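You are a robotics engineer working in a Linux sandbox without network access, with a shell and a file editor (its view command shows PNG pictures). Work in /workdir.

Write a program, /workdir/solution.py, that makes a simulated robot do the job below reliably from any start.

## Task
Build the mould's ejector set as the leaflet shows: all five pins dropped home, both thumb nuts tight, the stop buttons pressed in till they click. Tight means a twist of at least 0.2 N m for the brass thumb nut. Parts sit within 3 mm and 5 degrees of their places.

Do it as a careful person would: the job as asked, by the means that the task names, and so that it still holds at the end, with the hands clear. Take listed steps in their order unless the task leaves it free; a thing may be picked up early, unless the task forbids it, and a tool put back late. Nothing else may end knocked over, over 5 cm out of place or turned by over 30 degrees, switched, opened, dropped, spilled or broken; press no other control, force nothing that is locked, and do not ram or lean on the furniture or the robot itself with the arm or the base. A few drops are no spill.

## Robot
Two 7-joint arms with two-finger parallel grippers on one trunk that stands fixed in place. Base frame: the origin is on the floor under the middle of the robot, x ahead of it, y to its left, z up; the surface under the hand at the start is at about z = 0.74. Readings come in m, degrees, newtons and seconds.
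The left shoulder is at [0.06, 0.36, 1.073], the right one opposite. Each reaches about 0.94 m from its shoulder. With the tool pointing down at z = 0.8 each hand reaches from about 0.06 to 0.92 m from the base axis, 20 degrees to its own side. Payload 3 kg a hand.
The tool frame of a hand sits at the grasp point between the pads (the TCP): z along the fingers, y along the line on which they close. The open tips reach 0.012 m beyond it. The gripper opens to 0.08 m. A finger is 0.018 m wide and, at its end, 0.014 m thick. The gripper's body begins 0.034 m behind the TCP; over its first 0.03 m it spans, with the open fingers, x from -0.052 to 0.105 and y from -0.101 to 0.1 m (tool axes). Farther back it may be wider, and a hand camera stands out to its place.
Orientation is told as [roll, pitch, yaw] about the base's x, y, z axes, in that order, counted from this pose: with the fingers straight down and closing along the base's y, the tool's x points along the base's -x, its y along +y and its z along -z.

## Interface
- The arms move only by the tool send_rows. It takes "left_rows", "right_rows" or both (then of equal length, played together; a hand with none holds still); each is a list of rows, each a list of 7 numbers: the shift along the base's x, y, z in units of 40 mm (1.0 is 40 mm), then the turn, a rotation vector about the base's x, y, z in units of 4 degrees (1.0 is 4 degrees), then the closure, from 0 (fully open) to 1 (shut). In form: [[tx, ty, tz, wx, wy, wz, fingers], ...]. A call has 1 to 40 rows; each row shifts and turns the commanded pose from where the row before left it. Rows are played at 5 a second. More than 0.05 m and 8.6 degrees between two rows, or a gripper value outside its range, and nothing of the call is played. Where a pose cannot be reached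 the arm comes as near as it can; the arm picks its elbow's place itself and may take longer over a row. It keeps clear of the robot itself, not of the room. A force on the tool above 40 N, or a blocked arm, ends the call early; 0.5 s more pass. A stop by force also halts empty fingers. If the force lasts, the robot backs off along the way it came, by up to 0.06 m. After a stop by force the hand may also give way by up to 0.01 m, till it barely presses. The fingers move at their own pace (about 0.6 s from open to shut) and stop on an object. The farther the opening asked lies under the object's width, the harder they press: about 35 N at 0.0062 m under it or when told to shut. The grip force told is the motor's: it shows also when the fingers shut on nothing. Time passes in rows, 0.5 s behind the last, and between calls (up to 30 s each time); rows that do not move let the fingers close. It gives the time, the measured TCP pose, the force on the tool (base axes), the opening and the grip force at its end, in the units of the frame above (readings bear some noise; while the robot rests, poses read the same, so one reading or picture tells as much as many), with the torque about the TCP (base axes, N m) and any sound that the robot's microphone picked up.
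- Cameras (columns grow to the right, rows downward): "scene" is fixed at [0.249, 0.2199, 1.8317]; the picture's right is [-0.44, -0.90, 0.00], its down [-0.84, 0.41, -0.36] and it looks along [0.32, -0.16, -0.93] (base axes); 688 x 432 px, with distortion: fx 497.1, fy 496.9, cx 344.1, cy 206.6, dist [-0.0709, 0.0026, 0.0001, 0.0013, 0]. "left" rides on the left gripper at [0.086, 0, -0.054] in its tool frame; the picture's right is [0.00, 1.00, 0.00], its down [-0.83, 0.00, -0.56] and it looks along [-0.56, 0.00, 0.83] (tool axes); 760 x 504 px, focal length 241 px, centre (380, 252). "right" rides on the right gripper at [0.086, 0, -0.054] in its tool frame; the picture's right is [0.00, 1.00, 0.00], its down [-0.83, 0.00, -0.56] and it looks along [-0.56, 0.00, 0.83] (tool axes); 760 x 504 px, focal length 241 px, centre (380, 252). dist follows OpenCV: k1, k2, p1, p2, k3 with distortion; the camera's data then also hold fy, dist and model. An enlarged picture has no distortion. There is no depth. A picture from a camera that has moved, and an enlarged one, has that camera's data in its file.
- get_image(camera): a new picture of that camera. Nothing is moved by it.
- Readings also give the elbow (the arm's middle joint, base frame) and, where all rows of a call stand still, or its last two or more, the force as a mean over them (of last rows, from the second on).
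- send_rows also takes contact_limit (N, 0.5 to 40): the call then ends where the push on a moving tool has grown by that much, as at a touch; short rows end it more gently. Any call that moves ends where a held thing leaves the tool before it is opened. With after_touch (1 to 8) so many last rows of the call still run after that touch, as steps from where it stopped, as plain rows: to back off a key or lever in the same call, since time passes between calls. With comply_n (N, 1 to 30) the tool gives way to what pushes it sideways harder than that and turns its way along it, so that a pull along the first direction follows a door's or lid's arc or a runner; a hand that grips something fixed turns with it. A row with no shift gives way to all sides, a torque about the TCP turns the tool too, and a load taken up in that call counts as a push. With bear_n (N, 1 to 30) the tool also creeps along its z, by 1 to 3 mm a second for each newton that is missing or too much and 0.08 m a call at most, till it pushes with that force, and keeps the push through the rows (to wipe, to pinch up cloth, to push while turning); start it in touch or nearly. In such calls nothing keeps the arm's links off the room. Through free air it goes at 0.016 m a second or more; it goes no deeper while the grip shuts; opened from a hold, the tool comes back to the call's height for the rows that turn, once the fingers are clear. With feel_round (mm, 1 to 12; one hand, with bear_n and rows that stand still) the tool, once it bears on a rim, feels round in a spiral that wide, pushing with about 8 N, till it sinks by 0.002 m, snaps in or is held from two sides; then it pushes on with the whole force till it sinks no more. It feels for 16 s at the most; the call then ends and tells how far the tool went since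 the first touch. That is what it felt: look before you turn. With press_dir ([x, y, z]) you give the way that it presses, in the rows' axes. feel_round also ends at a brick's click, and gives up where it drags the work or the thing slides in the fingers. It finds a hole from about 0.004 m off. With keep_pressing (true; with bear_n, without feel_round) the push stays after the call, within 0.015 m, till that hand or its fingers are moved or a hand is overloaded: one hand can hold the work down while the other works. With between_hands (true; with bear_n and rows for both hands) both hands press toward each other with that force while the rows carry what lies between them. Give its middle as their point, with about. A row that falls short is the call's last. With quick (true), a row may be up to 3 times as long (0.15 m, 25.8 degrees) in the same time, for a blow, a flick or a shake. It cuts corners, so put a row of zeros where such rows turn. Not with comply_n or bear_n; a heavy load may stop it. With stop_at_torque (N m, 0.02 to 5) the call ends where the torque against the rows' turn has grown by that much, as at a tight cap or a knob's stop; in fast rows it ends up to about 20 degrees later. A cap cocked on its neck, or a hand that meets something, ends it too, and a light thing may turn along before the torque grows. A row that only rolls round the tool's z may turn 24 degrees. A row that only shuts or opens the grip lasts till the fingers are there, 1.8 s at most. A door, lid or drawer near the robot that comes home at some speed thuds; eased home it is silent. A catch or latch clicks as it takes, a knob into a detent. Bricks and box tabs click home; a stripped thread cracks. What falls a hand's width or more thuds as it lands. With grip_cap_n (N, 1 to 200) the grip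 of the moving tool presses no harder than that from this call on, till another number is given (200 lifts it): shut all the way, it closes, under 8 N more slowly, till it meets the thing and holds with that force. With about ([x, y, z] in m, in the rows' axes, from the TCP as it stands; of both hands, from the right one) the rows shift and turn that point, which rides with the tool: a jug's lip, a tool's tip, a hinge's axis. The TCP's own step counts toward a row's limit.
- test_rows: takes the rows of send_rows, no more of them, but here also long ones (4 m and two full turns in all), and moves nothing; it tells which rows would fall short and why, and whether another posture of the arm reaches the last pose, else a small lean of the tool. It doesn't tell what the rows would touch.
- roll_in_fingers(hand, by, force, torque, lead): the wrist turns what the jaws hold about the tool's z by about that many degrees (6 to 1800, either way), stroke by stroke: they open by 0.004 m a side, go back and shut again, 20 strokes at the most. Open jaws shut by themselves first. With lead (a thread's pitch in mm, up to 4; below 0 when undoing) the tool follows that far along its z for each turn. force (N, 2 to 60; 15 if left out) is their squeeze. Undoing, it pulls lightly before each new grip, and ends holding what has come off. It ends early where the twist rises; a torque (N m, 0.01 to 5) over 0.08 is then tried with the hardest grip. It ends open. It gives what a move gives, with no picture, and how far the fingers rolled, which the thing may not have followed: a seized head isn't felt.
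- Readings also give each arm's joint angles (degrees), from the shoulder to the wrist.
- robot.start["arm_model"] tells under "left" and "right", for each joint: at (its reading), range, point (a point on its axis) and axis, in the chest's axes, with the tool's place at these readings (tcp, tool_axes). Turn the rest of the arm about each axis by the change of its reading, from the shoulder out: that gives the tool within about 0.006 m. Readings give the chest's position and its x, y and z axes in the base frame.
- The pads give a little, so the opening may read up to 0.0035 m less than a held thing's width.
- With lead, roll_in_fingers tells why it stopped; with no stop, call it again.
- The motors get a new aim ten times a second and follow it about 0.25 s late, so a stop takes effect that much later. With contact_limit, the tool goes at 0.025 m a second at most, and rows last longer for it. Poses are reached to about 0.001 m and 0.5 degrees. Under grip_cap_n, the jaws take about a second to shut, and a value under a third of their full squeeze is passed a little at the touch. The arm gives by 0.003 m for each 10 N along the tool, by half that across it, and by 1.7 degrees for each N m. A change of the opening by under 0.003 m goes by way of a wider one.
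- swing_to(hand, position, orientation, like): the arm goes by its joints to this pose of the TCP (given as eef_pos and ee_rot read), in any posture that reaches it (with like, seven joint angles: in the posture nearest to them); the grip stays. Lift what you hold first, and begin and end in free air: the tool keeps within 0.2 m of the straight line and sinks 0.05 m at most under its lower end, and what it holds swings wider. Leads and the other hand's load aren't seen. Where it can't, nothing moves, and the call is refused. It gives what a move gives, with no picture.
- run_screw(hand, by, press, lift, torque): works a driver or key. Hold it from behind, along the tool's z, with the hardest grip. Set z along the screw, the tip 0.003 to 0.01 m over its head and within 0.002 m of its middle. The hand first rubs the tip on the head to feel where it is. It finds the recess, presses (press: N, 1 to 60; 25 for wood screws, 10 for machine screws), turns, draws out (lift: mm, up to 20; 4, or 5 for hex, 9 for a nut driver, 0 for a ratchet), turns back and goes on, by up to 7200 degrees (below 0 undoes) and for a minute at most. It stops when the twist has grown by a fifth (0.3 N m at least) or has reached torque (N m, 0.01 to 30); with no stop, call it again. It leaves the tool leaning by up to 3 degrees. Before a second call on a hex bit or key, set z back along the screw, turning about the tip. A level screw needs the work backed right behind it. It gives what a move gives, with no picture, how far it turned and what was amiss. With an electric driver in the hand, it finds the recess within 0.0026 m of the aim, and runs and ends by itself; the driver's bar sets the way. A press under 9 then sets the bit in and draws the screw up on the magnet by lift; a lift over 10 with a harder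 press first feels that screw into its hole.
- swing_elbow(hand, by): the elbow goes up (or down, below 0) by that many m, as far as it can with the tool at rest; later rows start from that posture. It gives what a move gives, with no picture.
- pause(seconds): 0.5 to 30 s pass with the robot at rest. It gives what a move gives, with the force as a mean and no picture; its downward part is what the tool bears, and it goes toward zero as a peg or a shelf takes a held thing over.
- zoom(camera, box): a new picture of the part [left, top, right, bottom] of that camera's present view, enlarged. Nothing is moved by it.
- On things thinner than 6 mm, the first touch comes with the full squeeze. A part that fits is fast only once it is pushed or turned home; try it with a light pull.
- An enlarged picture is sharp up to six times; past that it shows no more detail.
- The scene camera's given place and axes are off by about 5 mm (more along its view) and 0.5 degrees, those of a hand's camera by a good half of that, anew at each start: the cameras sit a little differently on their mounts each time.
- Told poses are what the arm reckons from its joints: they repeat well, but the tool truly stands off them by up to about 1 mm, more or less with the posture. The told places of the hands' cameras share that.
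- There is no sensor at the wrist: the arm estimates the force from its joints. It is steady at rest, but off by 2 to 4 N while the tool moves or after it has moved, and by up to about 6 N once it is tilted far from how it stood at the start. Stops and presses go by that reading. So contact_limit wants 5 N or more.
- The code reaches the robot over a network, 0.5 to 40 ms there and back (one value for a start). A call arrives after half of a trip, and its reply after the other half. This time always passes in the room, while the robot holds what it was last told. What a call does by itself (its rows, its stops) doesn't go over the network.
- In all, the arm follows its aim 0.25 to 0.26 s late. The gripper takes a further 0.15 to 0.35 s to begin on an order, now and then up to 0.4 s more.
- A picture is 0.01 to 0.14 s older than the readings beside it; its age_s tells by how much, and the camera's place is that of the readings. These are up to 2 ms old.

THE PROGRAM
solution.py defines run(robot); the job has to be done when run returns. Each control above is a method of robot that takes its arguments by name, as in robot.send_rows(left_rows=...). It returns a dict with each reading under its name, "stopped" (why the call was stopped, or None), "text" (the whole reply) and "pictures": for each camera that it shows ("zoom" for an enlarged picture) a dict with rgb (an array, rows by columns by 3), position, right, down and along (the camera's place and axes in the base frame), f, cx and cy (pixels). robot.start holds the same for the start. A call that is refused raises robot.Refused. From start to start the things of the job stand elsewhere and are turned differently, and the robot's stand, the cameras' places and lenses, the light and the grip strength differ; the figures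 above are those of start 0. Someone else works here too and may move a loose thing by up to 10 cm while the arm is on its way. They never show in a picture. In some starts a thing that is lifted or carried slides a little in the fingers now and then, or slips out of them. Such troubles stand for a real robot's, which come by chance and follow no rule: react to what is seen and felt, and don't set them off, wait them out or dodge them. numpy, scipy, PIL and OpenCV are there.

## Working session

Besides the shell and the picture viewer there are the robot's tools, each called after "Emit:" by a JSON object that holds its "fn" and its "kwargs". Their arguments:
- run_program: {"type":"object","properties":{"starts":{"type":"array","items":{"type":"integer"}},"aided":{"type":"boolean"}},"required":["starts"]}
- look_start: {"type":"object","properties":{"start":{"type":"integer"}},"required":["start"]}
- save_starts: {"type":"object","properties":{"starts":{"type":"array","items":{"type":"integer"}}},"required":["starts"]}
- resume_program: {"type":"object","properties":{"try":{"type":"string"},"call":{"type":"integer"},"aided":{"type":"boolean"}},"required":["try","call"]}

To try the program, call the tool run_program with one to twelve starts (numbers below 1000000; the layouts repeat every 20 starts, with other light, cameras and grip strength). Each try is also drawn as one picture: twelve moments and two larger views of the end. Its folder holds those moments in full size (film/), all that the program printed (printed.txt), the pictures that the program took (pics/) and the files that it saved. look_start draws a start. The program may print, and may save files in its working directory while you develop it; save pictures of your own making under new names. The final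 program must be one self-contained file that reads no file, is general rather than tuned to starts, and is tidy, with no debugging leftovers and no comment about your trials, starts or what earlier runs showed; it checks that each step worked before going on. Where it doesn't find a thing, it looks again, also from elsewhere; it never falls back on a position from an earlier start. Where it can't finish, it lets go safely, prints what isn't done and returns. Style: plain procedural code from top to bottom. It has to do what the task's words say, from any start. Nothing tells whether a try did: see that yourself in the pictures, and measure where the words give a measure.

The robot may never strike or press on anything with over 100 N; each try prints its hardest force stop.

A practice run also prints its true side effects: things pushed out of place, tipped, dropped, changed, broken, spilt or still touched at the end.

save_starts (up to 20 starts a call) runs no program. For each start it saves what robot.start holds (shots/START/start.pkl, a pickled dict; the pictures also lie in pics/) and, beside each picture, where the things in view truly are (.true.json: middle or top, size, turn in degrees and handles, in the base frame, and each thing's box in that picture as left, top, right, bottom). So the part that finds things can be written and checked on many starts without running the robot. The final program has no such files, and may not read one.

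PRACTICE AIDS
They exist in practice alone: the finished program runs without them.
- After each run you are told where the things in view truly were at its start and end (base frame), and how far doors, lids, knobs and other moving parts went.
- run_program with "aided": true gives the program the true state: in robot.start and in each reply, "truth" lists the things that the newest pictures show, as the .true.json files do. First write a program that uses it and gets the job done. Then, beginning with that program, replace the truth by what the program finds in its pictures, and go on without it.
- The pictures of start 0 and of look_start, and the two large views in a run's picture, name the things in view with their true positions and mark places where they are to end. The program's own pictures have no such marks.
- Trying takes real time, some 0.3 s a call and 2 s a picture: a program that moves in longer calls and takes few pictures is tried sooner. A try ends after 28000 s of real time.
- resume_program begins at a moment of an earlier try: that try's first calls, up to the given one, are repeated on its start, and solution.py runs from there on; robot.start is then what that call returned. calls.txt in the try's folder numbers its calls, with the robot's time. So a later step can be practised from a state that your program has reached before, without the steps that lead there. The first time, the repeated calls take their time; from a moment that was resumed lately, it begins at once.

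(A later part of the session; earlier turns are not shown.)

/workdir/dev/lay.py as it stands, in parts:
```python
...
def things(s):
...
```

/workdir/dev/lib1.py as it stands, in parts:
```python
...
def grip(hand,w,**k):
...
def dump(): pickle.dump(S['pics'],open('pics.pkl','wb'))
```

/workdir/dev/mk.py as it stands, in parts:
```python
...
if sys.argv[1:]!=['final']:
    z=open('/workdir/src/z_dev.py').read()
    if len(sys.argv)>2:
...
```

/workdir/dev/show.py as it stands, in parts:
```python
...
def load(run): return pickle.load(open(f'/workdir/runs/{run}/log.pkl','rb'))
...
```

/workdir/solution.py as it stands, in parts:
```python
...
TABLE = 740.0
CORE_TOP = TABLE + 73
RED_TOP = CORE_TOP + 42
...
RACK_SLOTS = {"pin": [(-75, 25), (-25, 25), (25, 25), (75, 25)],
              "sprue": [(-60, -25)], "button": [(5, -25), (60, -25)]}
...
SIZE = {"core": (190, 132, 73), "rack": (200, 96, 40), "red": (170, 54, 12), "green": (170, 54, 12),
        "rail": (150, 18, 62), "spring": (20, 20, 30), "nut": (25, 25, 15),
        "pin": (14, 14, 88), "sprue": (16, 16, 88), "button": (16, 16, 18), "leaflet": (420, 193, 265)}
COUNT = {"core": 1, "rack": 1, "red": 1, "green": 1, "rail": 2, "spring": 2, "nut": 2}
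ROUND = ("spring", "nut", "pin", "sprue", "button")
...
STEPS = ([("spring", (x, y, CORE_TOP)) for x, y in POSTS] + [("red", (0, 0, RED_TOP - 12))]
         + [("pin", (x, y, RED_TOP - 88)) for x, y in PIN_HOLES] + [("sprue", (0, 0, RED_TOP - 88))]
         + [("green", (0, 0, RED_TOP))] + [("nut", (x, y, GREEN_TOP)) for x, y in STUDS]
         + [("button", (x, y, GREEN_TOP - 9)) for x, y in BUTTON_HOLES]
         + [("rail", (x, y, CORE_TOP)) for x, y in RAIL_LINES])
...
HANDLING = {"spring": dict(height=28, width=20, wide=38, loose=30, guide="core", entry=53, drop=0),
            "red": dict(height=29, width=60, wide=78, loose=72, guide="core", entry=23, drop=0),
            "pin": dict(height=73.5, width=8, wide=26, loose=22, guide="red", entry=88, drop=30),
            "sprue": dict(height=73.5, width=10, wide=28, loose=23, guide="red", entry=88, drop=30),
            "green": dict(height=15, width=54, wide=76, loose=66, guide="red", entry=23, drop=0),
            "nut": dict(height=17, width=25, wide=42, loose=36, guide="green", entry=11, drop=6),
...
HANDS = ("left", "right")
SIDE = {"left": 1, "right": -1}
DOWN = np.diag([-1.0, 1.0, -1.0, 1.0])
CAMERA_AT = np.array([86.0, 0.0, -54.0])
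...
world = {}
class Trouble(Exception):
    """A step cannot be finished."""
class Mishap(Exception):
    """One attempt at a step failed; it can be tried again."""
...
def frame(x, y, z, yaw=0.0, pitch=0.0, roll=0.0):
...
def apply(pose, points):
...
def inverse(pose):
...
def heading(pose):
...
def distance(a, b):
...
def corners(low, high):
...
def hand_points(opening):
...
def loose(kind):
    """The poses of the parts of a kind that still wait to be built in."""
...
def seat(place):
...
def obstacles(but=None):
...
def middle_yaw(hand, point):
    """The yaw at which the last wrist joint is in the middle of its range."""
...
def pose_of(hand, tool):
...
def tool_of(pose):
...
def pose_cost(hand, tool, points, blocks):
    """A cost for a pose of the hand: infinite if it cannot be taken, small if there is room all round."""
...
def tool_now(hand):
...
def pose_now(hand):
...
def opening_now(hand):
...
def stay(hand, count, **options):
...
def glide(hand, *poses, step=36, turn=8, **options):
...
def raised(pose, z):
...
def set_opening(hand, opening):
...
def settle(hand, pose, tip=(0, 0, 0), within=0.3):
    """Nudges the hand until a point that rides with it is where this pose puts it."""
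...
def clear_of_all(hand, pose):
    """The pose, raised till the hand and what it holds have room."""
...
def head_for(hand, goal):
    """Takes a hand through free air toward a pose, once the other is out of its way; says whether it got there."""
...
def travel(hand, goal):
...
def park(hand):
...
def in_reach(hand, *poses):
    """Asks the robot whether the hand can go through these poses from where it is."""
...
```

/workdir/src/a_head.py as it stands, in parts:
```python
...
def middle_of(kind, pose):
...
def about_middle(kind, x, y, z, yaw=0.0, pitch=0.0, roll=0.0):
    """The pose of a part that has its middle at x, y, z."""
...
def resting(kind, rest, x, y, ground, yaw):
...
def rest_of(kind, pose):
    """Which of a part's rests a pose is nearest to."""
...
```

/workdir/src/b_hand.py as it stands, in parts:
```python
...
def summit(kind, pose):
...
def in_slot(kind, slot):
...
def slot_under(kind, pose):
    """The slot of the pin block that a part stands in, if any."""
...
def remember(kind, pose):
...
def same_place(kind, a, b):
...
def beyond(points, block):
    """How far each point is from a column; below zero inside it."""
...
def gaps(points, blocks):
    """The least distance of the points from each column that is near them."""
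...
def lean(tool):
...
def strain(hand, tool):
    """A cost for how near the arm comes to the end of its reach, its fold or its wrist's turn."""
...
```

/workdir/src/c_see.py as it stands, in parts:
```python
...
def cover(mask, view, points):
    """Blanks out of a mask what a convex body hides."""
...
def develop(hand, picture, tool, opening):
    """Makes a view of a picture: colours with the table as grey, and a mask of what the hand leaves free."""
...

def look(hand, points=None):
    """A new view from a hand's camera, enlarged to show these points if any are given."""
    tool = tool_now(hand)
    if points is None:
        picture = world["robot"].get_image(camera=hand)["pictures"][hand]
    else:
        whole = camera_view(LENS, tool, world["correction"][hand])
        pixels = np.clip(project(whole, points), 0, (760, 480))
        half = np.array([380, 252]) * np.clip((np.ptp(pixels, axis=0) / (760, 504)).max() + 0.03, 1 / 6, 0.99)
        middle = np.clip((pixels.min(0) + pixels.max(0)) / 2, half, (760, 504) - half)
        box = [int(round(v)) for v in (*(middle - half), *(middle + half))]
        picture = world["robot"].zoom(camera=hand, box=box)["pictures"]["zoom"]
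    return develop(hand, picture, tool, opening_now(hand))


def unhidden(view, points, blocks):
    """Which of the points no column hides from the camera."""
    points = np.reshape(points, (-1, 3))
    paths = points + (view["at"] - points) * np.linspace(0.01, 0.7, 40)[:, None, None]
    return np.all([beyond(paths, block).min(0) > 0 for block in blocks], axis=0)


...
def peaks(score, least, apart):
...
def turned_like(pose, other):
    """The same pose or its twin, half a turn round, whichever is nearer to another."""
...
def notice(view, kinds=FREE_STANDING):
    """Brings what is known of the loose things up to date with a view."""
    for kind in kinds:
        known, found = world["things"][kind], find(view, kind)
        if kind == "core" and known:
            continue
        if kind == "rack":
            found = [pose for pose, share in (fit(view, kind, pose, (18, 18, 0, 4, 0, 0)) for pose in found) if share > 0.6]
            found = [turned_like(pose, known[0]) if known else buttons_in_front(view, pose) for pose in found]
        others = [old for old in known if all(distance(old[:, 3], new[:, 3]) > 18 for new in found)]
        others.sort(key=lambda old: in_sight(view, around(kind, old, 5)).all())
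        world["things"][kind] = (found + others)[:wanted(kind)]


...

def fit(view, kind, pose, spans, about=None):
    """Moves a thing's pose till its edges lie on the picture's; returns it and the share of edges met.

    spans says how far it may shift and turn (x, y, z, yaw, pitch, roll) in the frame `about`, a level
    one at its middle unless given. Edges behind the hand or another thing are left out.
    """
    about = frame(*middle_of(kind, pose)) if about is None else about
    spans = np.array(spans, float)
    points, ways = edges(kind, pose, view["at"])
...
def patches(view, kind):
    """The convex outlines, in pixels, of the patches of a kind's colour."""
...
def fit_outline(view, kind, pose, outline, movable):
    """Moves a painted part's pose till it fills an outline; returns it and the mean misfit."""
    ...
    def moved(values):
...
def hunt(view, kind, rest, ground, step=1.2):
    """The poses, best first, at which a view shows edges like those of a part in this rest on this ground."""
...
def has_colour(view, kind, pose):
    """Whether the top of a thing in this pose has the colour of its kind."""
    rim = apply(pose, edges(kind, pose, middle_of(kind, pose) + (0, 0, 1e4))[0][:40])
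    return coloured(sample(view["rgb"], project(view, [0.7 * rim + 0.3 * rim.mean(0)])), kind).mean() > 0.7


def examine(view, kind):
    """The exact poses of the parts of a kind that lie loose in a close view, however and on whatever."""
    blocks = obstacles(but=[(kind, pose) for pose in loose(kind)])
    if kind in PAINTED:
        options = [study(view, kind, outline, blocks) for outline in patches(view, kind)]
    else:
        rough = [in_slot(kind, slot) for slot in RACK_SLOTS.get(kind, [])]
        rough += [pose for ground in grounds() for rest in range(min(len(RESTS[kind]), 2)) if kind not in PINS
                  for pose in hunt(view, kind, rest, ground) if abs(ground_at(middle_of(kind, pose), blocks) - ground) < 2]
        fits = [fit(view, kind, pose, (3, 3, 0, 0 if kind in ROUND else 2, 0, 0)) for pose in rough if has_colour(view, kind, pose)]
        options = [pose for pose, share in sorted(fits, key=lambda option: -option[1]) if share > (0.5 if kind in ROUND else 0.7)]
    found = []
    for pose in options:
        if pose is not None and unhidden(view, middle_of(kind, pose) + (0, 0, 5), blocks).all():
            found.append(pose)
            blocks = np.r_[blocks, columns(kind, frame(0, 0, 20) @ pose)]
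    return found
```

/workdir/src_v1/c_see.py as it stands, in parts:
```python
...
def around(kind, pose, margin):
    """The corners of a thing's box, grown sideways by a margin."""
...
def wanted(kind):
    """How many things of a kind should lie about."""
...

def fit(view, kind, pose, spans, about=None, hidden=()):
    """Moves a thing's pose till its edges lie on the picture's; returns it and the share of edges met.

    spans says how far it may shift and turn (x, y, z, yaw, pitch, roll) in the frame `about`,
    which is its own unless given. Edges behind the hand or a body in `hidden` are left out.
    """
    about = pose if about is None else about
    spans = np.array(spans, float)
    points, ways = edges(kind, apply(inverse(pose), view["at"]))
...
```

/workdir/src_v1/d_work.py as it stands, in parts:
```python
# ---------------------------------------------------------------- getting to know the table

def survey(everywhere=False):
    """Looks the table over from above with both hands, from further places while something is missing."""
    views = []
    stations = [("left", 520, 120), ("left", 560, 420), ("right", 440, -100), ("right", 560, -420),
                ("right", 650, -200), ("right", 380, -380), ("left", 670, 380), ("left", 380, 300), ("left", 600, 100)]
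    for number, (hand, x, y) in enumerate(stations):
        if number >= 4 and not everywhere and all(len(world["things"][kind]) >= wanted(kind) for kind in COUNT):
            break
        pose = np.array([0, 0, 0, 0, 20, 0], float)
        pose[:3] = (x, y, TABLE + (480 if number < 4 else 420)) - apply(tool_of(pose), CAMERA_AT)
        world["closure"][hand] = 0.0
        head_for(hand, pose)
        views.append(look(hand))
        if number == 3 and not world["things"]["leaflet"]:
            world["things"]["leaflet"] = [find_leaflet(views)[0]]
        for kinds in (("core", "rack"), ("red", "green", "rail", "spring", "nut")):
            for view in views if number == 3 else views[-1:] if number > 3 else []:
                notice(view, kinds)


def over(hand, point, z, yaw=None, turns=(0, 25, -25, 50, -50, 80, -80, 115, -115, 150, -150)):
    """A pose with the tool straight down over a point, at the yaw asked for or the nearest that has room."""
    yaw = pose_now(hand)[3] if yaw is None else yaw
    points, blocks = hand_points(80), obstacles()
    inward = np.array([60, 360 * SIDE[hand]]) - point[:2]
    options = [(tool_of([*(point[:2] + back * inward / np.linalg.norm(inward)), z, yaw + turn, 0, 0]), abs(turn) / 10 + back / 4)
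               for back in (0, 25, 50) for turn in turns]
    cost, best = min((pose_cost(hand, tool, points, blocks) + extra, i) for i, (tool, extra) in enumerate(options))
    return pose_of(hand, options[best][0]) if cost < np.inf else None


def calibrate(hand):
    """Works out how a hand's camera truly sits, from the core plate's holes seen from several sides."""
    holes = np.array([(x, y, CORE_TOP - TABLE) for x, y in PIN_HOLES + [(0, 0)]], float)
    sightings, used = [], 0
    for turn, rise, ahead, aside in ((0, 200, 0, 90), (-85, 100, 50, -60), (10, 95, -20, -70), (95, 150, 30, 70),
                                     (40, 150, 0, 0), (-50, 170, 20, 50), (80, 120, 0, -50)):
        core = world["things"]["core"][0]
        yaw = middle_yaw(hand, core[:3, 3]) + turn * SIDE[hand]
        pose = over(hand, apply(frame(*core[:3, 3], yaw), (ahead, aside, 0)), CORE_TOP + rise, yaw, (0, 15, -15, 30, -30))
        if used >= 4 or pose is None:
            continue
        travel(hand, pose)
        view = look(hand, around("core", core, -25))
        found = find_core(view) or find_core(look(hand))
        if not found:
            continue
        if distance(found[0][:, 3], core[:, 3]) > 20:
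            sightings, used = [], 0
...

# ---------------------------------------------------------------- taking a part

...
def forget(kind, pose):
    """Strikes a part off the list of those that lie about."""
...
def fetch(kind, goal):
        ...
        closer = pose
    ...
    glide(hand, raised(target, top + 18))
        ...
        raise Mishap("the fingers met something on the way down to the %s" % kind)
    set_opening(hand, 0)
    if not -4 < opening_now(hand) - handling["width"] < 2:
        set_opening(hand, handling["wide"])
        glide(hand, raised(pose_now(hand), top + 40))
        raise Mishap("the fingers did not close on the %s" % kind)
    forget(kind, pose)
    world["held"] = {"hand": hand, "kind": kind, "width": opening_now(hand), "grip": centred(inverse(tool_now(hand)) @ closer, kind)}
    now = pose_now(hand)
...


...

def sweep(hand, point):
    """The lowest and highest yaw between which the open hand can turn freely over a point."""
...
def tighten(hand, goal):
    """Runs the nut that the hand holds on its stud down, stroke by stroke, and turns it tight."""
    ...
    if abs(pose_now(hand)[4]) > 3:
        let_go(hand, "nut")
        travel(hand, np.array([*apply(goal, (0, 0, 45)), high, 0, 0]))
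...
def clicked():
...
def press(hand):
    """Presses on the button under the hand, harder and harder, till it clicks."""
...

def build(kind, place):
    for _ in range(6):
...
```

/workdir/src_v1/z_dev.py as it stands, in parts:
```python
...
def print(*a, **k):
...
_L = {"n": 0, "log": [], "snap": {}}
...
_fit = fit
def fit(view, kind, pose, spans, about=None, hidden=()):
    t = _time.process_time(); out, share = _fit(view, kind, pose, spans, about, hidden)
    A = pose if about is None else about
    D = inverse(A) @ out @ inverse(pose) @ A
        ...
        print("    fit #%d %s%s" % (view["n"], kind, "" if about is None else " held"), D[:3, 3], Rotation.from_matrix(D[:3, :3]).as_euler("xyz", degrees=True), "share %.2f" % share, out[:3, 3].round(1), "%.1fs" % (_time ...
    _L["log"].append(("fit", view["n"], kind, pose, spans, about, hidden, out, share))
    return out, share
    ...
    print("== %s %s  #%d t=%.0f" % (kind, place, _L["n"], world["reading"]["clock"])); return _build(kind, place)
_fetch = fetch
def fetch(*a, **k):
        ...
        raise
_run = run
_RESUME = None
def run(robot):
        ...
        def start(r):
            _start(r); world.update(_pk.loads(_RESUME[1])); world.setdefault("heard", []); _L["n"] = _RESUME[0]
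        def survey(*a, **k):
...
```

View /workdir/pics/m.png

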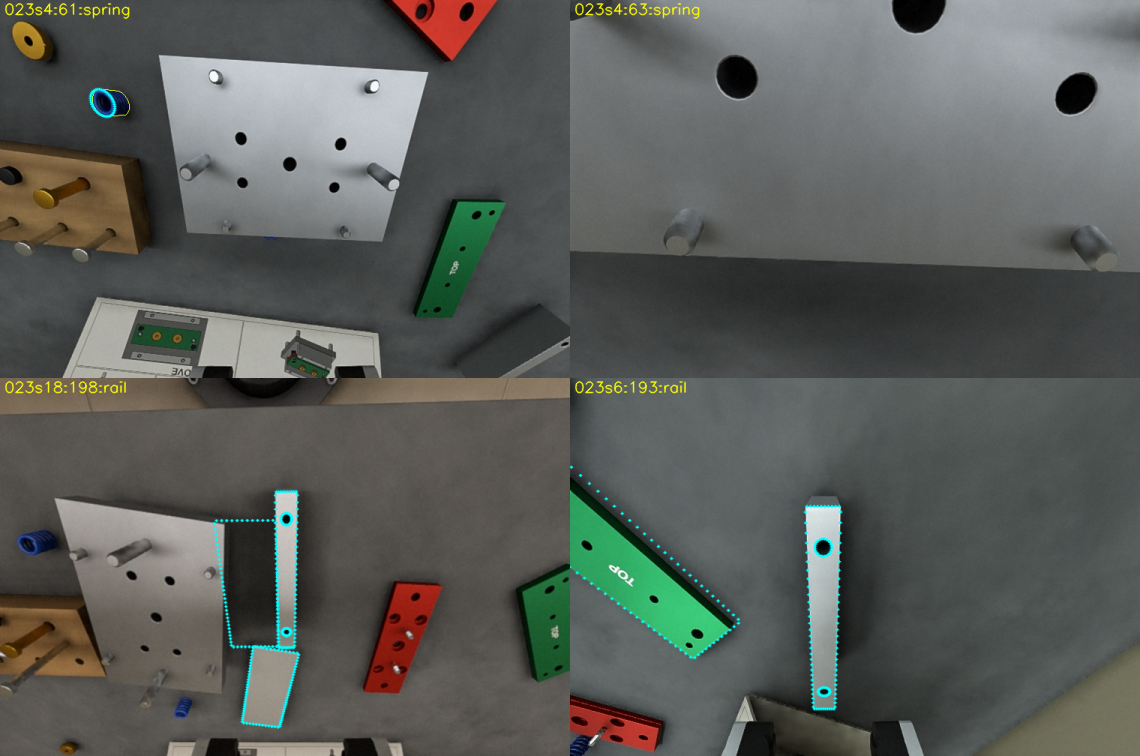

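```bash
cd /workdir && python3 - <<'E'
s=open('src/c_see.py').read()
s=s.replace('''def unhidden(view, points, blocks):
    """Which of the points no column hides from the camera."""
    points = np.reshape(points, (-1, 3))
    paths = points + (view["at"] - points) *''','''def unhidden(eye, points, blocks):
    """Which of the points no column hides from an eye."""
    points = np.reshape(points, (-1, 3))
    paths = points + (eye - points) *''').replace('unhidden(view, ','unhidden(view["at"], ')
s=s.replace('''(0, 0, 1e4))[0][:40])''','''(0, 0, 1e4))[0])''')
s=s.replace('''        rough = [in_slot(kind, slot) for slot in RACK_SLOTS.get(kind, [])]
''','''        rough = [in_slot(kind, slot) for slot in RACK_SLOTS.get(kind, []) if world["things"]["rack"]]
''')
s=s.replace('''        options = [pose for pose, share in sorted(fits, key=lambda option: -option[1]) if share > (0.5 if kind in ROUND else 0.7)]''',
'''        fits.sort(key=lambda option: -option[1] - 0.2 * bool(slot_under(kind, option[0])))
        options = [pose for pose, share in fits if share > (0.5 if kind in ROUND else 0.8)]''')
s+='''

def confirm(view, kind, pose, reach):
    """A loose part's exact pose. If it is not there as thought, notes what the view shows instead."""
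    seen = refine(view, kind, pose, reach)
    forget(kind, pose)
    for found in examine(view, kind) if seen is None else [seen]:
        remember(kind, found)
    if seen is None:
        world["lost_at"] = middle_of(kind, pose)
        raise Mishap("the %s is not where it was" % kind)
    return seen
'''
s=s.replace('''def look(hand, points=None):
    """A new view from a hand's camera, enlarged to show these points if any are given."""''','''def look(hand, points=None, past_load=True):
    """A new view from a hand's camera, enlarged to show these points if any are given."""''')
s=s.replace('''    return develop(hand, picture, tool, opening_now(hand))
''','''    view = develop(hand, picture, tool, opening_now(hand))
    if world["held"] and past_load:
        cover(view["free"], view, around(world["held"]["kind"], tool @ world["held"]["grip"], 1))
    return view
''')
open('src/c_see.py','w').write(s)

old=open('src/d_work.py').read()
def part(a,b): return old[old.index(a):old.index(b)]
s=part('# ---------------------------------------------------------------- getting to know the table','def over(')
s=s.replace('def survey(everywhere=False):','def survey():').replace("number >= 4 and not everywhere and all(len(world[\"things\"][kind]) >= wanted(kind) for kind in COUNT)","number >= 4 and all(len(loose(kind)) >= wanted(kind) for kind in FREE_STANDING)")
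s=s.replace('''        world["closure"][hand] = 0.0
''','').replace('if number == 3 and not world["things"]["leaflet"]:','if number == 3:').replace('(("core", "rack"), ("red", "green", "rail", "spring", "nut"))','(FREE_STANDING[:2], FREE_STANDING[2:])')
s=s.rstrip('\n')+'''
    if not loose("core"):
        raise Trouble("the core plate is not to be seen")


def over(hand, point, z, yaw=None, turns=(0, 25, -25, 50, -50, 80, -80, 115, -115, 150, -150)):
    """A pose with the tool straight down over a point and the camera seeing it, as near to a yaw as there is room."""
    yaw = pose_now(hand)[3] if yaw is None else yaw
    inward = np.array([60, 360 * SIDE[hand]]) - point[:2]
    blocks, best, least = obstacles(), None, np.inf
    for back, turn in itertools.product((0, 25, -25, 50, -50, 90, -90), turns):
        tool = tool_of([*(point[:2] + back * inward / np.linalg.norm(inward)), z, yaw + turn, 0, 0])
        cost = abs(turn) / 10 + abs(back) / 4
        if cost < least:
            cost += pose_cost(hand, tool, hand_points(80), blocks) + 20 * (not unhidden(apply(tool, CAMERA_AT), point, blocks).all())
        if cost < least:
            best, least = pose_of(hand, tool), cost
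    return best


def look_down(hand, point, z, yaw=None, half=170):
    """A view from over a point of all within some distance of it, or None if the hand cannot get there."""
    spot = over(hand, point, z, yaw)
    if spot is None or not head_for(hand, spot):
        return None
    return look(hand, apply(frame(*point[:2], TABLE + 30, spot[3]), corners((-0.85 * half, -1.1 * half, 0), (0.75 * half, 1.1 * half, 0))))


def hand_for(point):
    """The hand at work, unless the point is well on the other one's side."""
    return world["busy"] if SIDE[world["busy"]] * point[1] > -120 else HANDS[int(point[1] < 0)]


'''
c=part('def calibrate(hand):','# ---------------------------------------------------------------- taking a part')
c=c.replace('''        if used >= 4 or pose is None:
            continue
        travel(hand, pose)
''','''        if used >= 4 or pose is None or not head_for(hand, pose):
            continue
''').replace("apply(frame(*core[:3, 3], yaw), (ahead, aside, 0))","apply(frame(*core[:2, 3], CORE_TOP + 60, yaw), (ahead, aside, 0))")
s+=c
s+='''def search(kind):
    """Looks for a missing part: round where it was last known, then all over the table."""
    last, known = world["lost_at"], len(loose(kind))
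    grid = sorted(itertools.product((330, 540, 750), range(-540, 541, 180)), key=lambda place: distance(place, last))
    for number, (x, y) in enumerate([last[:2], last[:2], *grid]):
        hand = hand_for((x, y))
        world["closure"][hand] = 0.0
        view = look_down(hand, np.array([x, y, CORE_TOP + 70]), TABLE + 280, middle_yaw(hand, (x, y)) + (-70, 70)[number % 2], 230)
        if view:
            notice(view)
            for pose in examine(view, kind):
                remember(kind, pose)
        if len(loose(kind)) > known:
            return


# ---------------------------------------------------------------- planning how to take a part

def twins(kind, pose):
    """All the poses that a part could as well be said to have, since it looks the same so turned."""
    return [pose @ about_middle(kind, 0, 0, SIZE[kind][2] / 2, turn, 0, flip)
            for flip in ((0, 180) if kind in FALLEN else (0,)) for turn in range(0, 360, 10 if kind in ROUND else 180)]


def tip_depth(pitch):
    """How far the fingertips reach under the grasp point."""
    return 12 * np.cos(np.radians(pitch)) + 9 * abs(np.sin(np.radians(pitch)))


def grasps(kind, rest):
    """Ways to hold a part in one of its rests: its handling, the tool's pose in its frame, and a cost."""
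    handling, found = HANDLING[kind], []
    pitches = (0,) if kind in RACK_SLOTS else (0, 12, -12, 24, -24)
    shifts = {"green": (0, 8, -8, 16, -16), "rail": (0, 10, -10)}.get(kind, (0,))
    for pitch, shift in itertools.product(pitches, shifts) if rest == 0 else []:
        tool = tool_of([shift, 0, handling["height"] - 12 + tip_depth(pitch), 90 if kind == "red" else 0, pitch, 0])
        found.append(dict(handling, tool=tool, cost=0.4 * abs(pitch) * (kind == "nut") + 0.6 * abs(shift)))
    for its_rest, along, height, yaw, pitch, width, drop in FALLEN.get(kind, []):
        if its_rest == rest:
            tool = inverse(resting(kind, rest, 0, 0, 0, 0)) @ tool_of([along, 0, height + tip_depth(pitch), yaw, pitch, 0])
            found.append(dict(handling, tool=tool, cost=0, width=width, wide=width + 18, loose=width + 12, drop=drop))
    return found


def ranked(hand, poses, tool, opening, blocks):
    """Those poses of a part at which the hand can hold it by a grasp, cheapest first, as (cost, pose)."""
    yaw, options = pose_now(hand)[3], []
    for pose in poses:
        cost = pose_cost(hand, pose @ tool, hand_points(opening), blocks)
        if cost < np.inf:
            options.append((cost + abs(pose_of(hand, pose @ tool)[3] - yaw) / 40, pose))
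    return sorted(options, key=lambda option: option[0])


def first_in_reach(hand, poses, tool, opening, blocks):
    """The cheapest of those poses that the robot, too, says it can reach."""
    for _, pose in ranked(hand, poses, tool, opening, blocks)[:8]:
        if in_reach(hand, pose @ tool):
            return pose
        world["failed"].append((hand, pose @ tool))
    raise Mishap("the %s hand cannot reach there" % hand)


def plan(kind, pose, goals, seated, blocks):
    """The cheapest way to bring a part to one of some goals, in the set or on the table; None if there is none."""
    best = {"cost": np.inf}
    for hand, grasp in itertools.product(HANDS, grasps(kind, rest_of(kind, pose))):
        cost = grasp["cost"] + 2 * (hand != world["busy"]) + max(-SIDE[hand] * pose[1, 3], 0) / 40
        if cost >= best["cost"] or (seated and grasp["drop"] is None):
            continue
        taking = ranked(hand, twins(kind, pose), grasp["tool"], grasp["wide"], blocks)
        ends = [frame(0, 0, grasp["drop"] if seated else 0) @ goal for goal in goals]
        giving = ranked(hand, ends, grasp["tool"], grasp["loose"], blocks) if taking else []
        if giving and cost + taking[0][0] + giving[0][0] < best["cost"]:
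            best = dict(grasp, cost=cost + taking[0][0] + giving[0][0], hand=hand, kind=kind, pose=pose,
                        yaw=pose_of(hand, taking[0][1] @ grasp["tool"])[3], goals=None if seated else goals)
    return best if best["cost"] < np.inf else None


def open_ground(kind, pose, blocks):
    """Up to two places on the table that have much room round them and are not far from a part."""
    grid = np.stack(np.meshgrid(np.arange(420, 751, 15), np.arange(-450, 451, 15), [TABLE + 1]), -1)[:, :, 0]
    room = np.min([beyond(grid, block) for block in blocks[1:]], axis=0) - SIZE[kind][0] / 2
    score = np.where(room > 10, np.minimum(room, 100) - np.linalg.norm(grid - pose[:3, 3], axis=2) / 12, -99)
    return [grid[i, j, :2] for i, j in sorted(peaks(score, -98, 13), key=lambda top: -score[tuple(top)])[:2]]


def way_for(kind, pose, goal=None, but=(), also=()):
    """A plan to build a part in; failing that, to stand it up or out in the open; else None."""
    blocks = obstacles([(kind, pose), *but], also)
    way = None if goal is None else plan(kind, pose, twins(kind, goal), True, blocks)
    for rest in (0, len(RESTS[kind]) - 1, rest_of(kind, pose)) if kind not in PINS else ():
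        if way is None:
            stands = [resting(kind, rest, x, y, TABLE, yaw) for x, y in open_ground(kind, pose, blocks) for yaw in range(0, 360, 20)]
            stands += [stand @ about_middle(kind, 0, 0, SIZE[kind][2] / 2, 180) for stand in stands if rest]
            way = plan(kind, pose, stands, False, blocks)
    return way


def way_to_make_room(kind, pose, goal):
    """A plan to move away a loose part that hems this one in."""
    for name in FREE_STANDING[2:]:
        for other in loose(name):
            if 15 < distance(other[:, 3], pose[:, 3]) < 250 and way_for(kind, pose, goal, but=[(name, other)]):
                way = way_for(name, other)
                if way:
                    return way
    raise Trouble("there is no room to take the %s" % kind)


# ---------------------------------------------------------------- taking a part

def inspect(kind, pose, way):
    """Looks down on a part and what stands round it; returns its exact pose."""
    point = np.r_[middle_of(kind, pose)[:2], summit(kind, pose)]
    hand = way["hand"] if way else hand_for(point)
    world["closure"][hand] = 1 - HANDLING[kind]["wide"] / 80
    view = look_down(hand, point, max(TABLE + 215, point[2] + 110), way["yaw"] if way else None)
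    if view is None:
        world["failed"].append((hand, tool_now(hand)))
        raise Mishap("the %s hand found no place to look at the %s from" % (hand, kind))
    slot = slot_under(kind, pose)
    notice(view)
    if slot:
        rack = refine(view, "rack", world["things"]["rack"][0], 6)
        if rack is not None:
            world["things"]["rack"] = [rack]
        pose = in_slot(kind, slot)
    return confirm(view, kind, pose, 8 if kind not in RACK_SLOTS else 4)


def centred(grip, kind):
    """A part's pose in the tool's frame once the pads have pushed it to the middle and squared it."""
    across = grip[1, :3]
    across = across * ((1, 1, 0) if kind in ROUND and abs(across[2]) < 0.7 else abs(across) == abs(across).max())
    square = np.eye(4)
    square[:3, :3] = Rotation.from_rotvec(np.cross(grip[:3, :3] @ across, (0, 1, 0))).as_matrix()
    middle = middle_of(kind, grip)
    return frame(middle[0], 0, middle[2]) @ square @ frame(*-middle) @ grip


def take(way):
    """Grips a part as planned and lifts it."""
    hand, kind, pose = way["hand"], way["kind"], way["pose"]
    blocks, top = obstacles(but=[(kind, pose)]), summit(kind, pose)
    pose = first_in_reach(hand, twins(kind, pose), way["tool"], way["wide"], blocks)
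    world["closure"][hand] = 1 - way["wide"] / 80
    travel(hand, raised(pose_of(hand, pose @ way["tool"]), top + 30))
    view = look(hand, around(kind, pose, 10))
    if unhidden(view["at"], [*middle_of(kind, pose)[:2], top], blocks).all():
        pose = confirm(view, kind, way["pose"], 3) @ inverse(way["pose"]) @ pose
    target = pose_of(hand, pose @ way["tool"])
    glide(hand, raised(target, top + 18))
    settle(hand, raised(target, top + 18), within=0.6)
    touched = not glide(hand, target, step=5, contact_limit=8)
    if pose_now(hand)[2] < target[2] + 2.5:
        if touched:
            glide(hand, raised(pose_now(hand), pose_now(hand)[2] + 1))
        set_opening(hand, 0)
    if not -4 < opening_now(hand) - way["width"] < 2:
        world["failed"].append((hand, tool_of(target)))
        set_opening(hand, way["wide"])
        glide(hand, raised(pose_now(hand), top + 40))
        raise Mishap("the fingers did not get hold of the %s" % kind)
    forget(kind, way["pose"])
    world["held"] = dict(way, pose=pose, width=opening_now(hand), grip=centred(inverse(tool_now(hand)) @ pose, kind))
    glide(hand, raised(pose_now(hand), pose_now(hand)[2] + (48 if kind in PINS else 25)), step=12)


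def fetch(kind, goal):
    """Finds a part of this kind and takes it so that it can be built in; says whether the hand now holds it."""
    if len(loose(kind)) < wanted(kind):
        search(kind)
    if not loose(kind):
        raise Trouble("no %s is to be seen" % kind)
    options = [(way_for(kind, pose, goal), pose) for pose in loose(kind)]
    options.sort(key=lambda option: np.inf if option[0] is None else option[0]["cost"])
    if kind == "rail":  # a rail in the set could shut the other one in
        options.sort(key=lambda option: way_for(kind, option[1], also=[(kind, goal)]) is not None)
    pose = inspect(kind, options[0][1], options[0][0])
    way = way_for(kind, pose, goal) or way_to_make_room(kind, pose, goal)
    take(way)
    if way["goals"]:
        set_down(way["goals"])
    return not way["goals"]


# ---------------------------------------------------------------- putting a part down or in

def measure_grip():
    """Sees how a long part lies in the fingers now; it may have slid. The short ones are hidden by the fingers."""
    held = world["held"]
    kind, tool = held["kind"], tool_now(held["hand"])
    if kind in PINS or kind not in ROUND:
        pose = tool @ held["grip"]
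        view = look(held["hand"], around(kind, pose, 6), past_load=False)
        seen, share = fit(view, kind, pose, (0.3, 0.3, 4, 0, 8, 0) if kind in PINS else (7, 0.5, 7, 0.3, 7, 0.3), about=tool)
        if share > 0.4 and (kind not in PINS or distance(seen[:, 3], pose[:, 3]) > 1.8):
            held["grip"] = inverse(tool) @ seen


def holding_at(pose, rise):
    """The pose of the hand that has the held part this far over a pose."""
    return pose_of(world["held"]["hand"], frame(0, 0, rise) @ pose @ inverse(world["held"]["grip"]))


def lower(goal, high, low):
    """Lowers the held part from one height over a goal to another, feeling round for the way in where it is stopped."""
    held = world["held"]
    hand, start, end = held["hand"], holding_at(goal, high), holding_at(goal, low)[2]
    glide(hand, start)
    settle(hand, start, held["grip"][:3, 3])
    for feels in range(3):
        if feels:
            stay(hand, 3, bear_n=8, feel_round=4, press_dir=[0, 0, -1])
        if pose_now(hand)[2] > end + held["slack"] or not feels:
            glide(hand, raised(pose_now(hand), end - (0 if held["kind"] in PINS and low else 3)), step=4, contact_limit=8)
        print("   short", round(pose_now(hand)[2] - end, 1), bool(world["reading"]["stopped"]), world["reading"][hand + "_contact_force"])
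        if pose_now(hand)[2] < end + held["slack"]:
            return True
    return False


def let_go(hand, opening):
    world["held"] = None
    set_opening(hand, opening)
    glide(hand, raised(pose_now(hand), pose_now(hand)[2] + 40), step=12)


def set_down(goals):
    """Stands the held part in one of these poses, on the table or in the pin block."""
    held = world["held"]
    hand, kind = held["hand"], held["kind"]
    goal = first_in_reach(hand, goals, inverse(held["grip"]), held["loose"], obstacles())
    high = clear_of_all(hand, holding_at(goal, 15))[2] - holding_at(goal, 0)[2]
    travel(hand, holding_at(goal, high))
    measure_grip()
    lower(goal, high, 0)
    let_go(hand, held["loose"])
    remember(kind, goal)


def put_back():
    """Returns a part that is still in the hand to where it came from, or at least down onto what is under it."""
    held = world["held"]
    try:
        set_down([held["pose"]] + twins(held["kind"], held["pose"]))
    except Mishap:
        if world["held"]:
            world["held"], world["lost_at"] = None, pose_now(held["hand"])[:3]
            glide(held["hand"], raised(pose_now(held["hand"]), TABLE), step=5, contact_limit=8)
            let_go(held["hand"], held["loose"])


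def aim(hand, kind, place):
    """Measures the set from where the hand is; returns the seat at a place, or None if the set does not show there."""
    guide = HANDLING[kind]["guide"]
    goal, pose = seat(place), seat((0, 0, {"core": TABLE, "red": RED_TOP - 12, "green": RED_TOP}[guide]))
    close_up = apply(frame(*goal[:2, 3], pose[2, 3] + SIZE[guide][2], heading(goal)), corners((-45, -45, 0), (45, 45, 0)))
    seen, share = fit(look(hand, around(guide, pose, 8) if guide == "core" or kind == "green" else close_up), guide, pose, (4, 4, 1.2, 1.5, 0, 0))
    return seen @ inverse(pose) @ goal if share > 0.35 else None


def locate_set(hand):
    """Looks for the core plate anew, in case it has been moved."""
    core = world["things"]["core"][0]
    view = look_down(hand, apply(core, (0, 0, 160)), CORE_TOP + 220, half=220)
    fits = [fit(view, "core", pose, (3, 3, 0, 2, 0, 0)) for pose in (hunt(view, "core", 0, TABLE) if view else [])]
    seen, share = max(fits + [(core, 0.5)], key=lambda option: option[1])
    world["things"]["core"] = [turned_like(seen, core)]


def insert(place):
    """Brings the held part over its seat and lowers it till it is in; returns the seat as measured."""
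    held = world["held"]
    hand, kind, high = held["hand"], held["kind"], held["entry"] + 8
    lifted = frame(0, 0, held["drop"])
    turn = inverse(lifted @ seat(place)) @ first_in_reach(hand, twins(kind, lifted @ seat(place)), inverse(held["grip"]), held["loose"], obstacles())
    spot = holding_at(seat(place) @ turn, high + 4)
    if kind not in ROUND:  # a long part would hide the set from right over it
        tool = tool_of(spot)
        outward = tool[:2, 3] - seat((0, 0, 0))[:2, 3] if kind == "rail" else (200, 0) - tool[:2, 3]
        aside = (-55, 0, 0) if kind == "red" else (-30, (45 if kind == "rail" else 75) * np.sign(tool[:2, 1] @ outward), 0)
        spot = clear_of_all(hand, raised(pose_of(hand, tool @ frame(*aside)), spot[2] + 35))
    for _ in range(2):
        head_for(hand, spot)
        goal = aim(hand, kind, place)
        if goal is None:
            locate_set(hand)
            goal = seat(place)
        if distance(pose_now(hand), holding_at(goal @ turn, high)) > 5 or abs(pose_now(hand) - holding_at(goal @ turn, high)).max() > 9:
            travel(hand, holding_at(goal @ turn, high + 4))
        measure_grip()
        if lower(goal @ turn, high, held["drop"]):
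            return goal
        glide(hand, raised(pose_now(hand), holding_at(goal @ turn, high + 4)[2]), step=12)
    raise Mishap("the %s does not go in" % kind)


# ---------------------------------------------------------------- tightening, pressing and checking

'''
t=part('def sweep(hand, point):','def build(kind, place):')
t=t.replace('let_go(hand, "nut")','let_go(hand, 36)')
t=t.replace('''        set_opening(hand, 0)
        left = pose_now(hand)[3] - low
''','''        set_opening(hand, 0)
        if opening_now(hand) < 15:
            world["lost_at"] = goal[:3, 3]
            let_go(hand, 36)
            raise Mishap("the nut is not on its stud")
        left = pose_now(hand)[3] - low
''')
s+=t
s+='''def push_home(hand, kind, place):
    """Pushes a part down with the fingertips; astride the post, if it is a spring."""
    opening, top = 13 * (kind == "spring"), apply(seat(place), (0, 0, SIZE[kind][2] + 15))
    poses = [frame(*top, yaw) for yaw in range(0, 360, 10)]
    pose = pose_of(hand, first_in_reach(hand, poses, DOWN, opening, obstacles(also=[(kind, seat(place))])) @ DOWN)
    glide(hand, raised(pose_now(hand), top[2] + 70))
    set_opening(hand, opening)
    travel(hand, raised(pose, top[2] + 70))
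    glide(hand, raised(pose, top[2] - 5), step=5, contact_limit=10)
    if kind == "button" and pose_now(hand)[2] < top[2] + 4:
        press(hand)
    glide(hand, raised(pose_now(hand), top[2] + 50), step=12)
    set_opening(hand, 40)


def sits_right(hand, kind, place):
    """Whether the hand's camera shows a part down in its place."""
    goal = seat(place)
    view = look(hand, around(kind, goal, 15))
    if kind == "spring":
        fits = [fit_outline(view, kind, goal, outline, [0, 1, 2]) for outline in patches(view, kind)]
        print("   twist check", kind, [((seen - goal)[:3, 3], round(misfit, 2)) for seen, misfit in fits])
        return any(misfit < 0.8 and abs(seen - goal)[:3, 3].max() < 4 for seen, misfit in fits)
    seen, share = fit(view, kind, goal, (1, 1, 4, 0 if kind in ROUND else 0.9, 0, 0))
    print("   twist check", kind, (seen - goal)[:3, 3], round(share, 2), has_colour(view, kind, seen))
    return share > 0.35 and abs(seen - goal)[2, 3] < 2.5 and has_colour(view, kind, seen)


def check(hand, kind, place):
    """Makes sure that a part is home, with a push if need be. A part that has got away is a mishap."""
    if (kind != "button" or clicked()) and sits_right(hand, kind, place):
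        return
    print("CHECK FAILED", kind)
    if kind != "nut":
        push_home(hand, kind, place)
    known = loose(kind)
    view = look_down(hand, apply(seat(place), (0, 0, 100)), CORE_TOP + 190)
    for pose in examine(view, kind) if view else []:
        if not any(same_place(kind, pose, other) for other in known) and np.linalg.norm(middle_of(kind, pose) - middle_of(kind, seat(place))) > 6:
            remember(kind, pose)
            raise Mishap("the %s is not in its place" % kind)


# ---------------------------------------------------------------- the job

def build(kind, place):
    """One step of the leaflet, tried again after each mishap."""
    for _ in range(12):
        try:
            if not fetch(kind, seat(place)):
                continue
            held, world["heard"] = world["held"], []
            goal = insert(place)
            if kind == "nut":
                tighten(held["hand"], goal)
            if kind == "button":
                press(held["hand"])
            let_go(held["hand"], held["loose"])
            check(held["hand"], kind, place)
            world["built"].append((kind, place))
            return
        except Mishap as mishap:
            print("Trying again:", mishap)
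            if world["held"]:
                put_back()
    raise Trouble("the %s could not be put in" % kind)


def start(robot):
    world.clear()
    world.update(robot=robot, reading=robot.start, held=None, busy="right", built=[], balance={}, heard=[], failed=[],
                 lost_at=np.array([540.0, 0.0, TABLE]), things={kind: [] for kind in SIZE},
                 racked={kind: list(slots) for kind, slots in RACK_SLOTS.items()},
                 closure={hand: 0.0 for hand in HANDS}, correction={hand: np.zeros(6) for hand in HANDS})


def run(robot):
    start(robot)
    try:
        survey()
        for hand in HANDS:
            calibrate(hand)
        for kind, place in STEPS:
            build(kind, place)
    except (Trouble, robot.Refused) as trouble:
        if world["held"]:
            put_back()
        print("Stopped: %s. Not built in: %s." % (trouble, ", ".join(step[0] for step in STEPS if step not in world["built"])))
    park(world["busy"])
'''
open('src/d_work.py','w').write(s)

z=open('src/z_dev.py').read()
z=z.replace('def fit(view, kind, pose, spans, about=None, hidden=()):','def fit(view, kind, pose, spans, about=None):').replace('_fit(view, kind, pose, spans, about, hidden)','_fit(view, kind, pose, spans, about)').replace('spans, about, hidden, out','spans, about, (), out')
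z=z.replace('A = pose if about is None else about','A = frame(*pose[:3, 3]) if about is None else about')
a=z.index('_fetch = fetch'); b=z.index('_run = run')
z=z[:a]+'''_take = take
def take(way):
    print("   got plan #%d" % _L["n"], way["kind"], way["hand"], "rest", rest_of(way["kind"], way["pose"]), middle_of(way["kind"], way["pose"]).round(), "cost %.0f" % way["cost"], "aside" if way["goals"] else "")
    _take(way); print("   got #%d" % _L["n"], way["hand"], pose_now(way["hand"]).round(1), "w %.1f" % opening_now(way["hand"]))
_refine = refine
def refine(view, kind, pose, reach):
    out = _refine(view, kind, pose, reach)
    if kind == "spring" or out is None: print("    fit #%d refine" % view["n"], kind, None if out is None else (out - pose)[:3, 3])
    return out
_examine = examine
def examine(view, kind):
    out = _examine(view, kind); print("    fit #%d examine" % view["n"], kind, [(rest_of(kind, p), middle_of(kind, p).round(), abs(p[2, :3]).max().round(3)) for p in out]); return out
_search = search
def search(kind):
    _L["snap"][_L["n"]] = _copy.deepcopy({k: v for k, v in world.items() if k not in ("robot", "reading")})
    print("   search #%d" % _L["n"], kind, world["lost_at"].round()); _search(kind); print("   found #%d" % _L["n"], [(rest_of(kind, p), middle_of(kind, p).round()) for p in loose(kind)])
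'''+z[b:]
z=z.replace('world.setdefault("heard", []); ','')
open('src/z_dev.py','w').write(z)
E
python3 dev/mk.py && python3 -m pyflakes solution.py 2>/dev/null | head; wc -l src/*.py
```

```text
  149 src/a_head.py
  324 src/b_hand.py
  544 src/c_see.py
  555 src/d_work.py
   86 src/z_dev.py
 1658 total
```

```bash
cd /workdir && python3 - <<'E'
s=open('src/d_work.py').read()
s=s.replace('if distance(pose_now(hand), holding_at(goal @ turn, high)) > 5 or abs(','if abs(')
s=s.replace('end - (0 if held["kind"] in PINS and low else 3)','end - 3 * (low < 10)')
open('src/d_work.py','w').write(s)
s=open('src/c_see.py').read()
s=s.replace('if all(distance(old[:, 3], new[:, 3]) > 18 for new in found)]','if not any(same_place(kind, old, new) for new in found)]')
open('src/c_see.py','w').write(s)
E
cat > dev/t5.py <<'E'
"""offline planning on the 20 layouts"""
import sys,time,types; sys.path.insert(0,'/workdir/dev')
from show import *
from lay import things
KEY={'die':'spring','bra':'nut','red':'red','gre':'green','spa':'rail','mou':'core'}
def layout(s):
    r=types.SimpleNamespace(start=pickle.load(open(f'/workdir/shots/{s}/start.pkl','rb'))); start(r); world['busy']='left'
    T=things(s)
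    for t in T:
        k=KEY.get(t['name'][:3])
        if k: world['things'][k].append(frame(*(1000*np.array(t['centre'][:2])),TABLE,t['yaw']))
    return T
if __name__=='__main__':
  snaps={}
  for f in sorted(glob.glob('/workdir/runs/0[12]*/log.pkl')):
    s=int(f.split('start')[1].split('/')[0])%20; L=pickle.load(open(f,'rb'))
    if L.get('snap'): snaps[s]=L['snap'][min(L['snap'])]
  pickle.dump(snaps,open('/workdir/dev/layouts.pkl','wb')); print(sorted(snaps))
  for s in sorted(snaps):
    layout(s); world['things']=snaps[s]['things']; out=[]; t0=time.time()
    for kind,place in STEPS:
        goal=seat(place)
        if not loose(kind): out.append(kind+'?'); continue
        options=[(way_for(kind,p,goal),p) for p in loose(kind)]
        options.sort(key=lambda o: np.inf if o[0] is None else o[0]['cost'])
        if kind=='rail': options.sort(key=lambda o: way_for(kind,o[1],also=[(kind,goal)]) is not None)
        w,p=options[0]
        out.append(kind[:3]+':'+('NONE' if w is None else w['hand'][0]+'%.0f'%w['cost']+('ASIDE' if w['goals'] else '')))
        forget(kind,p); world['built'].append((kind,place))
        if w: world['busy']=w['hand']
    print(s,' '.join(out),'%.0fs'%(time.time()-t0))
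E
python3 dev/t5.py
```

```text
[0, 1, 2, 3, 4, 5, 6, 7, 8, 9, 10, 11, 12, 13, 14, 15, 16, 17, 18, 19]
0 spr:l6 spr:r6 red:l11 pin:r38 pin:r38 pin:r38 pin:r36 spr:r22 gre:l14 nut:l3 nut:r4 but:r53 but:r53 rai:l39 rai:l37 3s
1 spring? spring? red? pin:r5 pin:r1 pin:r1 pin:r2 spr:r2 green? nut:r0 nut:r0 but:r31 but:r31 rai:l4 rai:l3 2s
2 spr:r6 spr:r4 red:l6 pin:r40 pin:r39 pin:r39 pin:r37 spr:r19 gre:l14 nut:r4 nut:r3 but:r55 but:r55 rai:l38 rai:l36 3s
3 spr:l6 spr:r6 red:l4 pin:r41 pin:r37 pin:r36 pin:r37 spr:r20 gre:l15 nut:r4 nut:r3 but:r52 but:r52 rai:r38 rai:l48 3s
4 spr:l8 spr:r18 red:l3 pin:r40 pin:r37 pin:r37 pin:r36 spr:r21 gre:l13 nut:r4 nut:r3 but:r53 but:r53 rai:l39 rai:l38 4s
5 spr:r6 spr:r5 red:l7 pin:r39 pin:r38 pin:r38 pin:r36 spr:r20 gre:l12 nut:l2 nut:r4 but:r54 but:r54 rai:l37 rai:l37 3s
6 spr:r6 spr:r12 red:l7 pin:r39 pin:r39 pin:r38 pin:r38 spr:r18 gre:l12 nut:r5 nut:r24 but:r54 but:r54 rai:l37 rai:l36 5s
7 spr:r7 spr:r12 red:r1 pin:r37 pin:r37 pin:r37 pin:r36 spr:r21 gre:r15 nut:r8 nut:l12 but:r55 but:r53 rai:l39 rai:l38 3s
8 spr:r6 spr:r4 red:l3 pin:r41 pin:r37 pin:r37 pin:r39 spr:r20 gre:l39 nut:l2 nut:r4 but:r52 but:r53 rai:l51 rai:l39 5s
9 spr:r7 spr:r8 red:l3 pin:r42 pin:r37 pin:r36 pin:r39 spr:r20 gre:r20 nut:r2 nut:r3 but:r52 but:r52 rai:l39 rai:l38 4s
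10 spr:r6 spr:r4 red:l6 pin:r40 pin:r39 pin:r40 pin:r37 spr:r18 gre:l12 nut:r4 nut:r2 but:r55 but:r55 rai:l37 rai:l37 4s
11 spr:l4 spr:r16 red:l6 pin:r40 pin:r39 pin:r38 pin:r37 spr:r18 gre:l11 nut:l2 nut:r4 but:r55 but:r55 rai:l38 rai:l51 4s
12 spr:r6 spr:l10 red:l5 pin:r39 pin:r39 pin:r39 pin:r37 spr:r18 gre:l11 nut:r4 nut:r4 but:r55 but:r55 rai:l39 rai:l38 3s
13 spr:l8 spr:l10 red:l7 pin:r39 pin:r36 pin:r36 pin:r38 spr:r20 gre:l33 nut:l3 nut:r4 but:r52 but:r52 rai:l40 rai:l49 5s
14 spr:l6 spr:r6 red:l5 pin:r39 pin:r38 pin:r39 pin:r37 spr:r18 gre:l14 nut:l2 nut:l10 but:r56 but:r54 rai:l38 rai:l42 4s
15 spr:r6 spr:r4 red:l6 pin:r39 pin:r38 pin:r39 pin:r37 spr:r18 gre:l11 nut:r6 nut:r24 but:r55 but:r55 rai:l38 rai:l36 5s
16 spr:r6 spr:r9 red:l4 pin:l41 pin:r39 pin:r36 pin:r39 spr:r20 gre:l14 nut:r4 nut:r10 but:r52 but:r52 rai:l40 rai:l71 3s
17 spr:r6 spr:r6 red:l6 pin:r39 pin:r39 pin:r39 pin:r37 spr:r18 gre:r23 nut:r2 nut:r2 but:r55 but:r55 rai:l37 rai:l37 3s
18 spr:r7 spr:r5 red:l7 pin:r40 pin:r38 pin:r39 pin:r38 spr:r19 gre:l12 nut:r4 nut:r11 but:r54 but:r54 rai:NONE rai:r37 5s
19 spr:l4 spr:r6 red:l7 pin:r39 pin:r38 pin:r37 pin:r36 spr:r21 gre:l41 nut:r4 nut:r3 but:r54 but:r54 rai:l38 rai:l36 3s
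```

```bash
cd /workdir && cat > /tmp/a.py <<'E'
import sys; sys.path.insert(0,'/workdir/dev')
from t5 import *
snaps=pickle.load(open('dev/layouts.pkl','rb'))
layout(18); world['things']=snaps[18]['things']
print({k:[(*p[:2,3].round(),round(heading(p))) for p in v] for k,v in world['things'].items()})
core=world['things']['core'][0]
for p in loose('rail'): print(inverse(core)@p[:,3], heading(p)-heading(core))
for n in (0,3,9,11,13):
    world['built']=STEPS[:n]
    T={k:list(v) for k,v in snaps[18]['things'].items()}
    for k,_ in STEPS[:n]: T[k]=[]
    world['things']=T
    for p in loose('rail'):
        ws=[way_for('rail',p,seat(STEPS[i][1])) for i in (13,14)]
        best=max((gaps(apply(q@g['tool'],hand_points(o)),obstacles([('rail',p)])).min(),o,round(lean(q@g['tool'])),strain(h,q@g['tool']),h) for o in (40,28) for h in HANDS for g in grasps('rail',0) for q in twins('rail',p)[:2] if strain(h,q@g['tool'])<np.inf)
        print(n,[None if w is None else (w['hand'],round(w['cost']),bool(w['goals'])) for w in ws],best)
E
python3 /tmp/a.py; grep -a "rail\|Not" runs/024_start38/detail.txt | cut -c1-200
```

```text
{'core': [(np.float64(439.0), np.float64(-81.0), -10)], 'rack': [(np.float64(486.0), np.float64(-287.0), -93)], 'red': [(np.float64(521.0), np.float64(202.0), 175)], 'green': [(np.float64(500.0), np.float64(395.0), 33)], 'rail': [(np.float64(599.0), np.float64(69.0), -21), (np.float64(412.0), np.float64(51.0), -1)], 'spring': [(np.float64(651.0), np.float64(-109.0), 0), (np.float64(353.0), np.float64(-203.0), 0)], 'nut': [(np.float64(745.0), np.float64(-342.0), 0), (np.float64(344.0), np.float64(-299.0), 0)], 'pin': [], 'sprue': [], 'button': [], 'leaflet': [(np.float64(826.0), np.float64(40.0), -91)]}
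[132.44 174.59   0.     1.  ] -11.817167520960357
[-48.94 125.67   0.     1.  ] 8.55417527790143
0 [('left', 1, False), ('left', 1, False)] (np.float64(39.20663557232636), 40, 24, np.float64(0.07842631335398874), 'right')
0 [('left', 5, False), ('left', 5, False)] (np.float64(15.736227935463747), 40, 12, 0.0, 'right')
3 [('left', 9, False), ('left', 9, False)] (np.float64(39.20663557232636), 40, 24, np.float64(0.07842631335398874), 'right')
3 [None, None] (np.float64(-2.633160397155507), 40, 24, 0.0, 'right')
9 [('left', 35, False), ('left', 35, False)] (np.float64(39.20663557232636), 40, 24, np.float64(0.07842631335398874), 'right')
9 [None, None] (np.float64(-2.633160397155507), 40, 24, 0.0, 'right')
11 [('left', 35, False), ('left', 35, False)] (np.float64(39.20663557232636), 40, 24, np.float64(0.07842631335398874), 'right')
11 [None, None] (np.float64(-2.633160397155507), 40, 24, 0.0, 'right')
13 [('left', 35, False), ('left', 35, False)] (np.float64(39.20663557232636), 40, 24, np.float64(0.07842631335398874), 'right')
13 [None, None] (np.float64(-2.633160397155507), 40, 24, 0.0, 'right')
survey #10 {'core': [(439, -86, -9)], 'rack': [(486, -287, -93)], 'red': [(521, 202, 175)], 'green': [(500, 395, 33)], 'rail': [(599, 69, -21), (412, 51, -1)], 'spring': [(651, -109, 0), (353, -203, 0
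== rail (0, 55, 813.0)  #383 t=617
    fit #386 rail [0.16 0.23 0.  ] [0.   0.   0.34] share 0.86 [597.3  67.  740. ] 0.2s
    fit #388 rail [-0.1   0.23  0.  ] [ 0.    0.   -0.07] share 0.91 [597.2  67.3 740. ] 0.1s
    fit #396 rail held [-0.35 -0.21  0.38] [ 0.   -0.31  0.06] share 0.85 [448.9 -26.6 839. ] 0.2s
== rail (0, -55, 813.0)  #405 t=649
    fit #407 rail [-0.02  0.25  0.  ] [ 0.    0.   -0.13] share 0.80 [411.1  49.5 740. ] 0.2s
Not done: there is no room to take the rail
```

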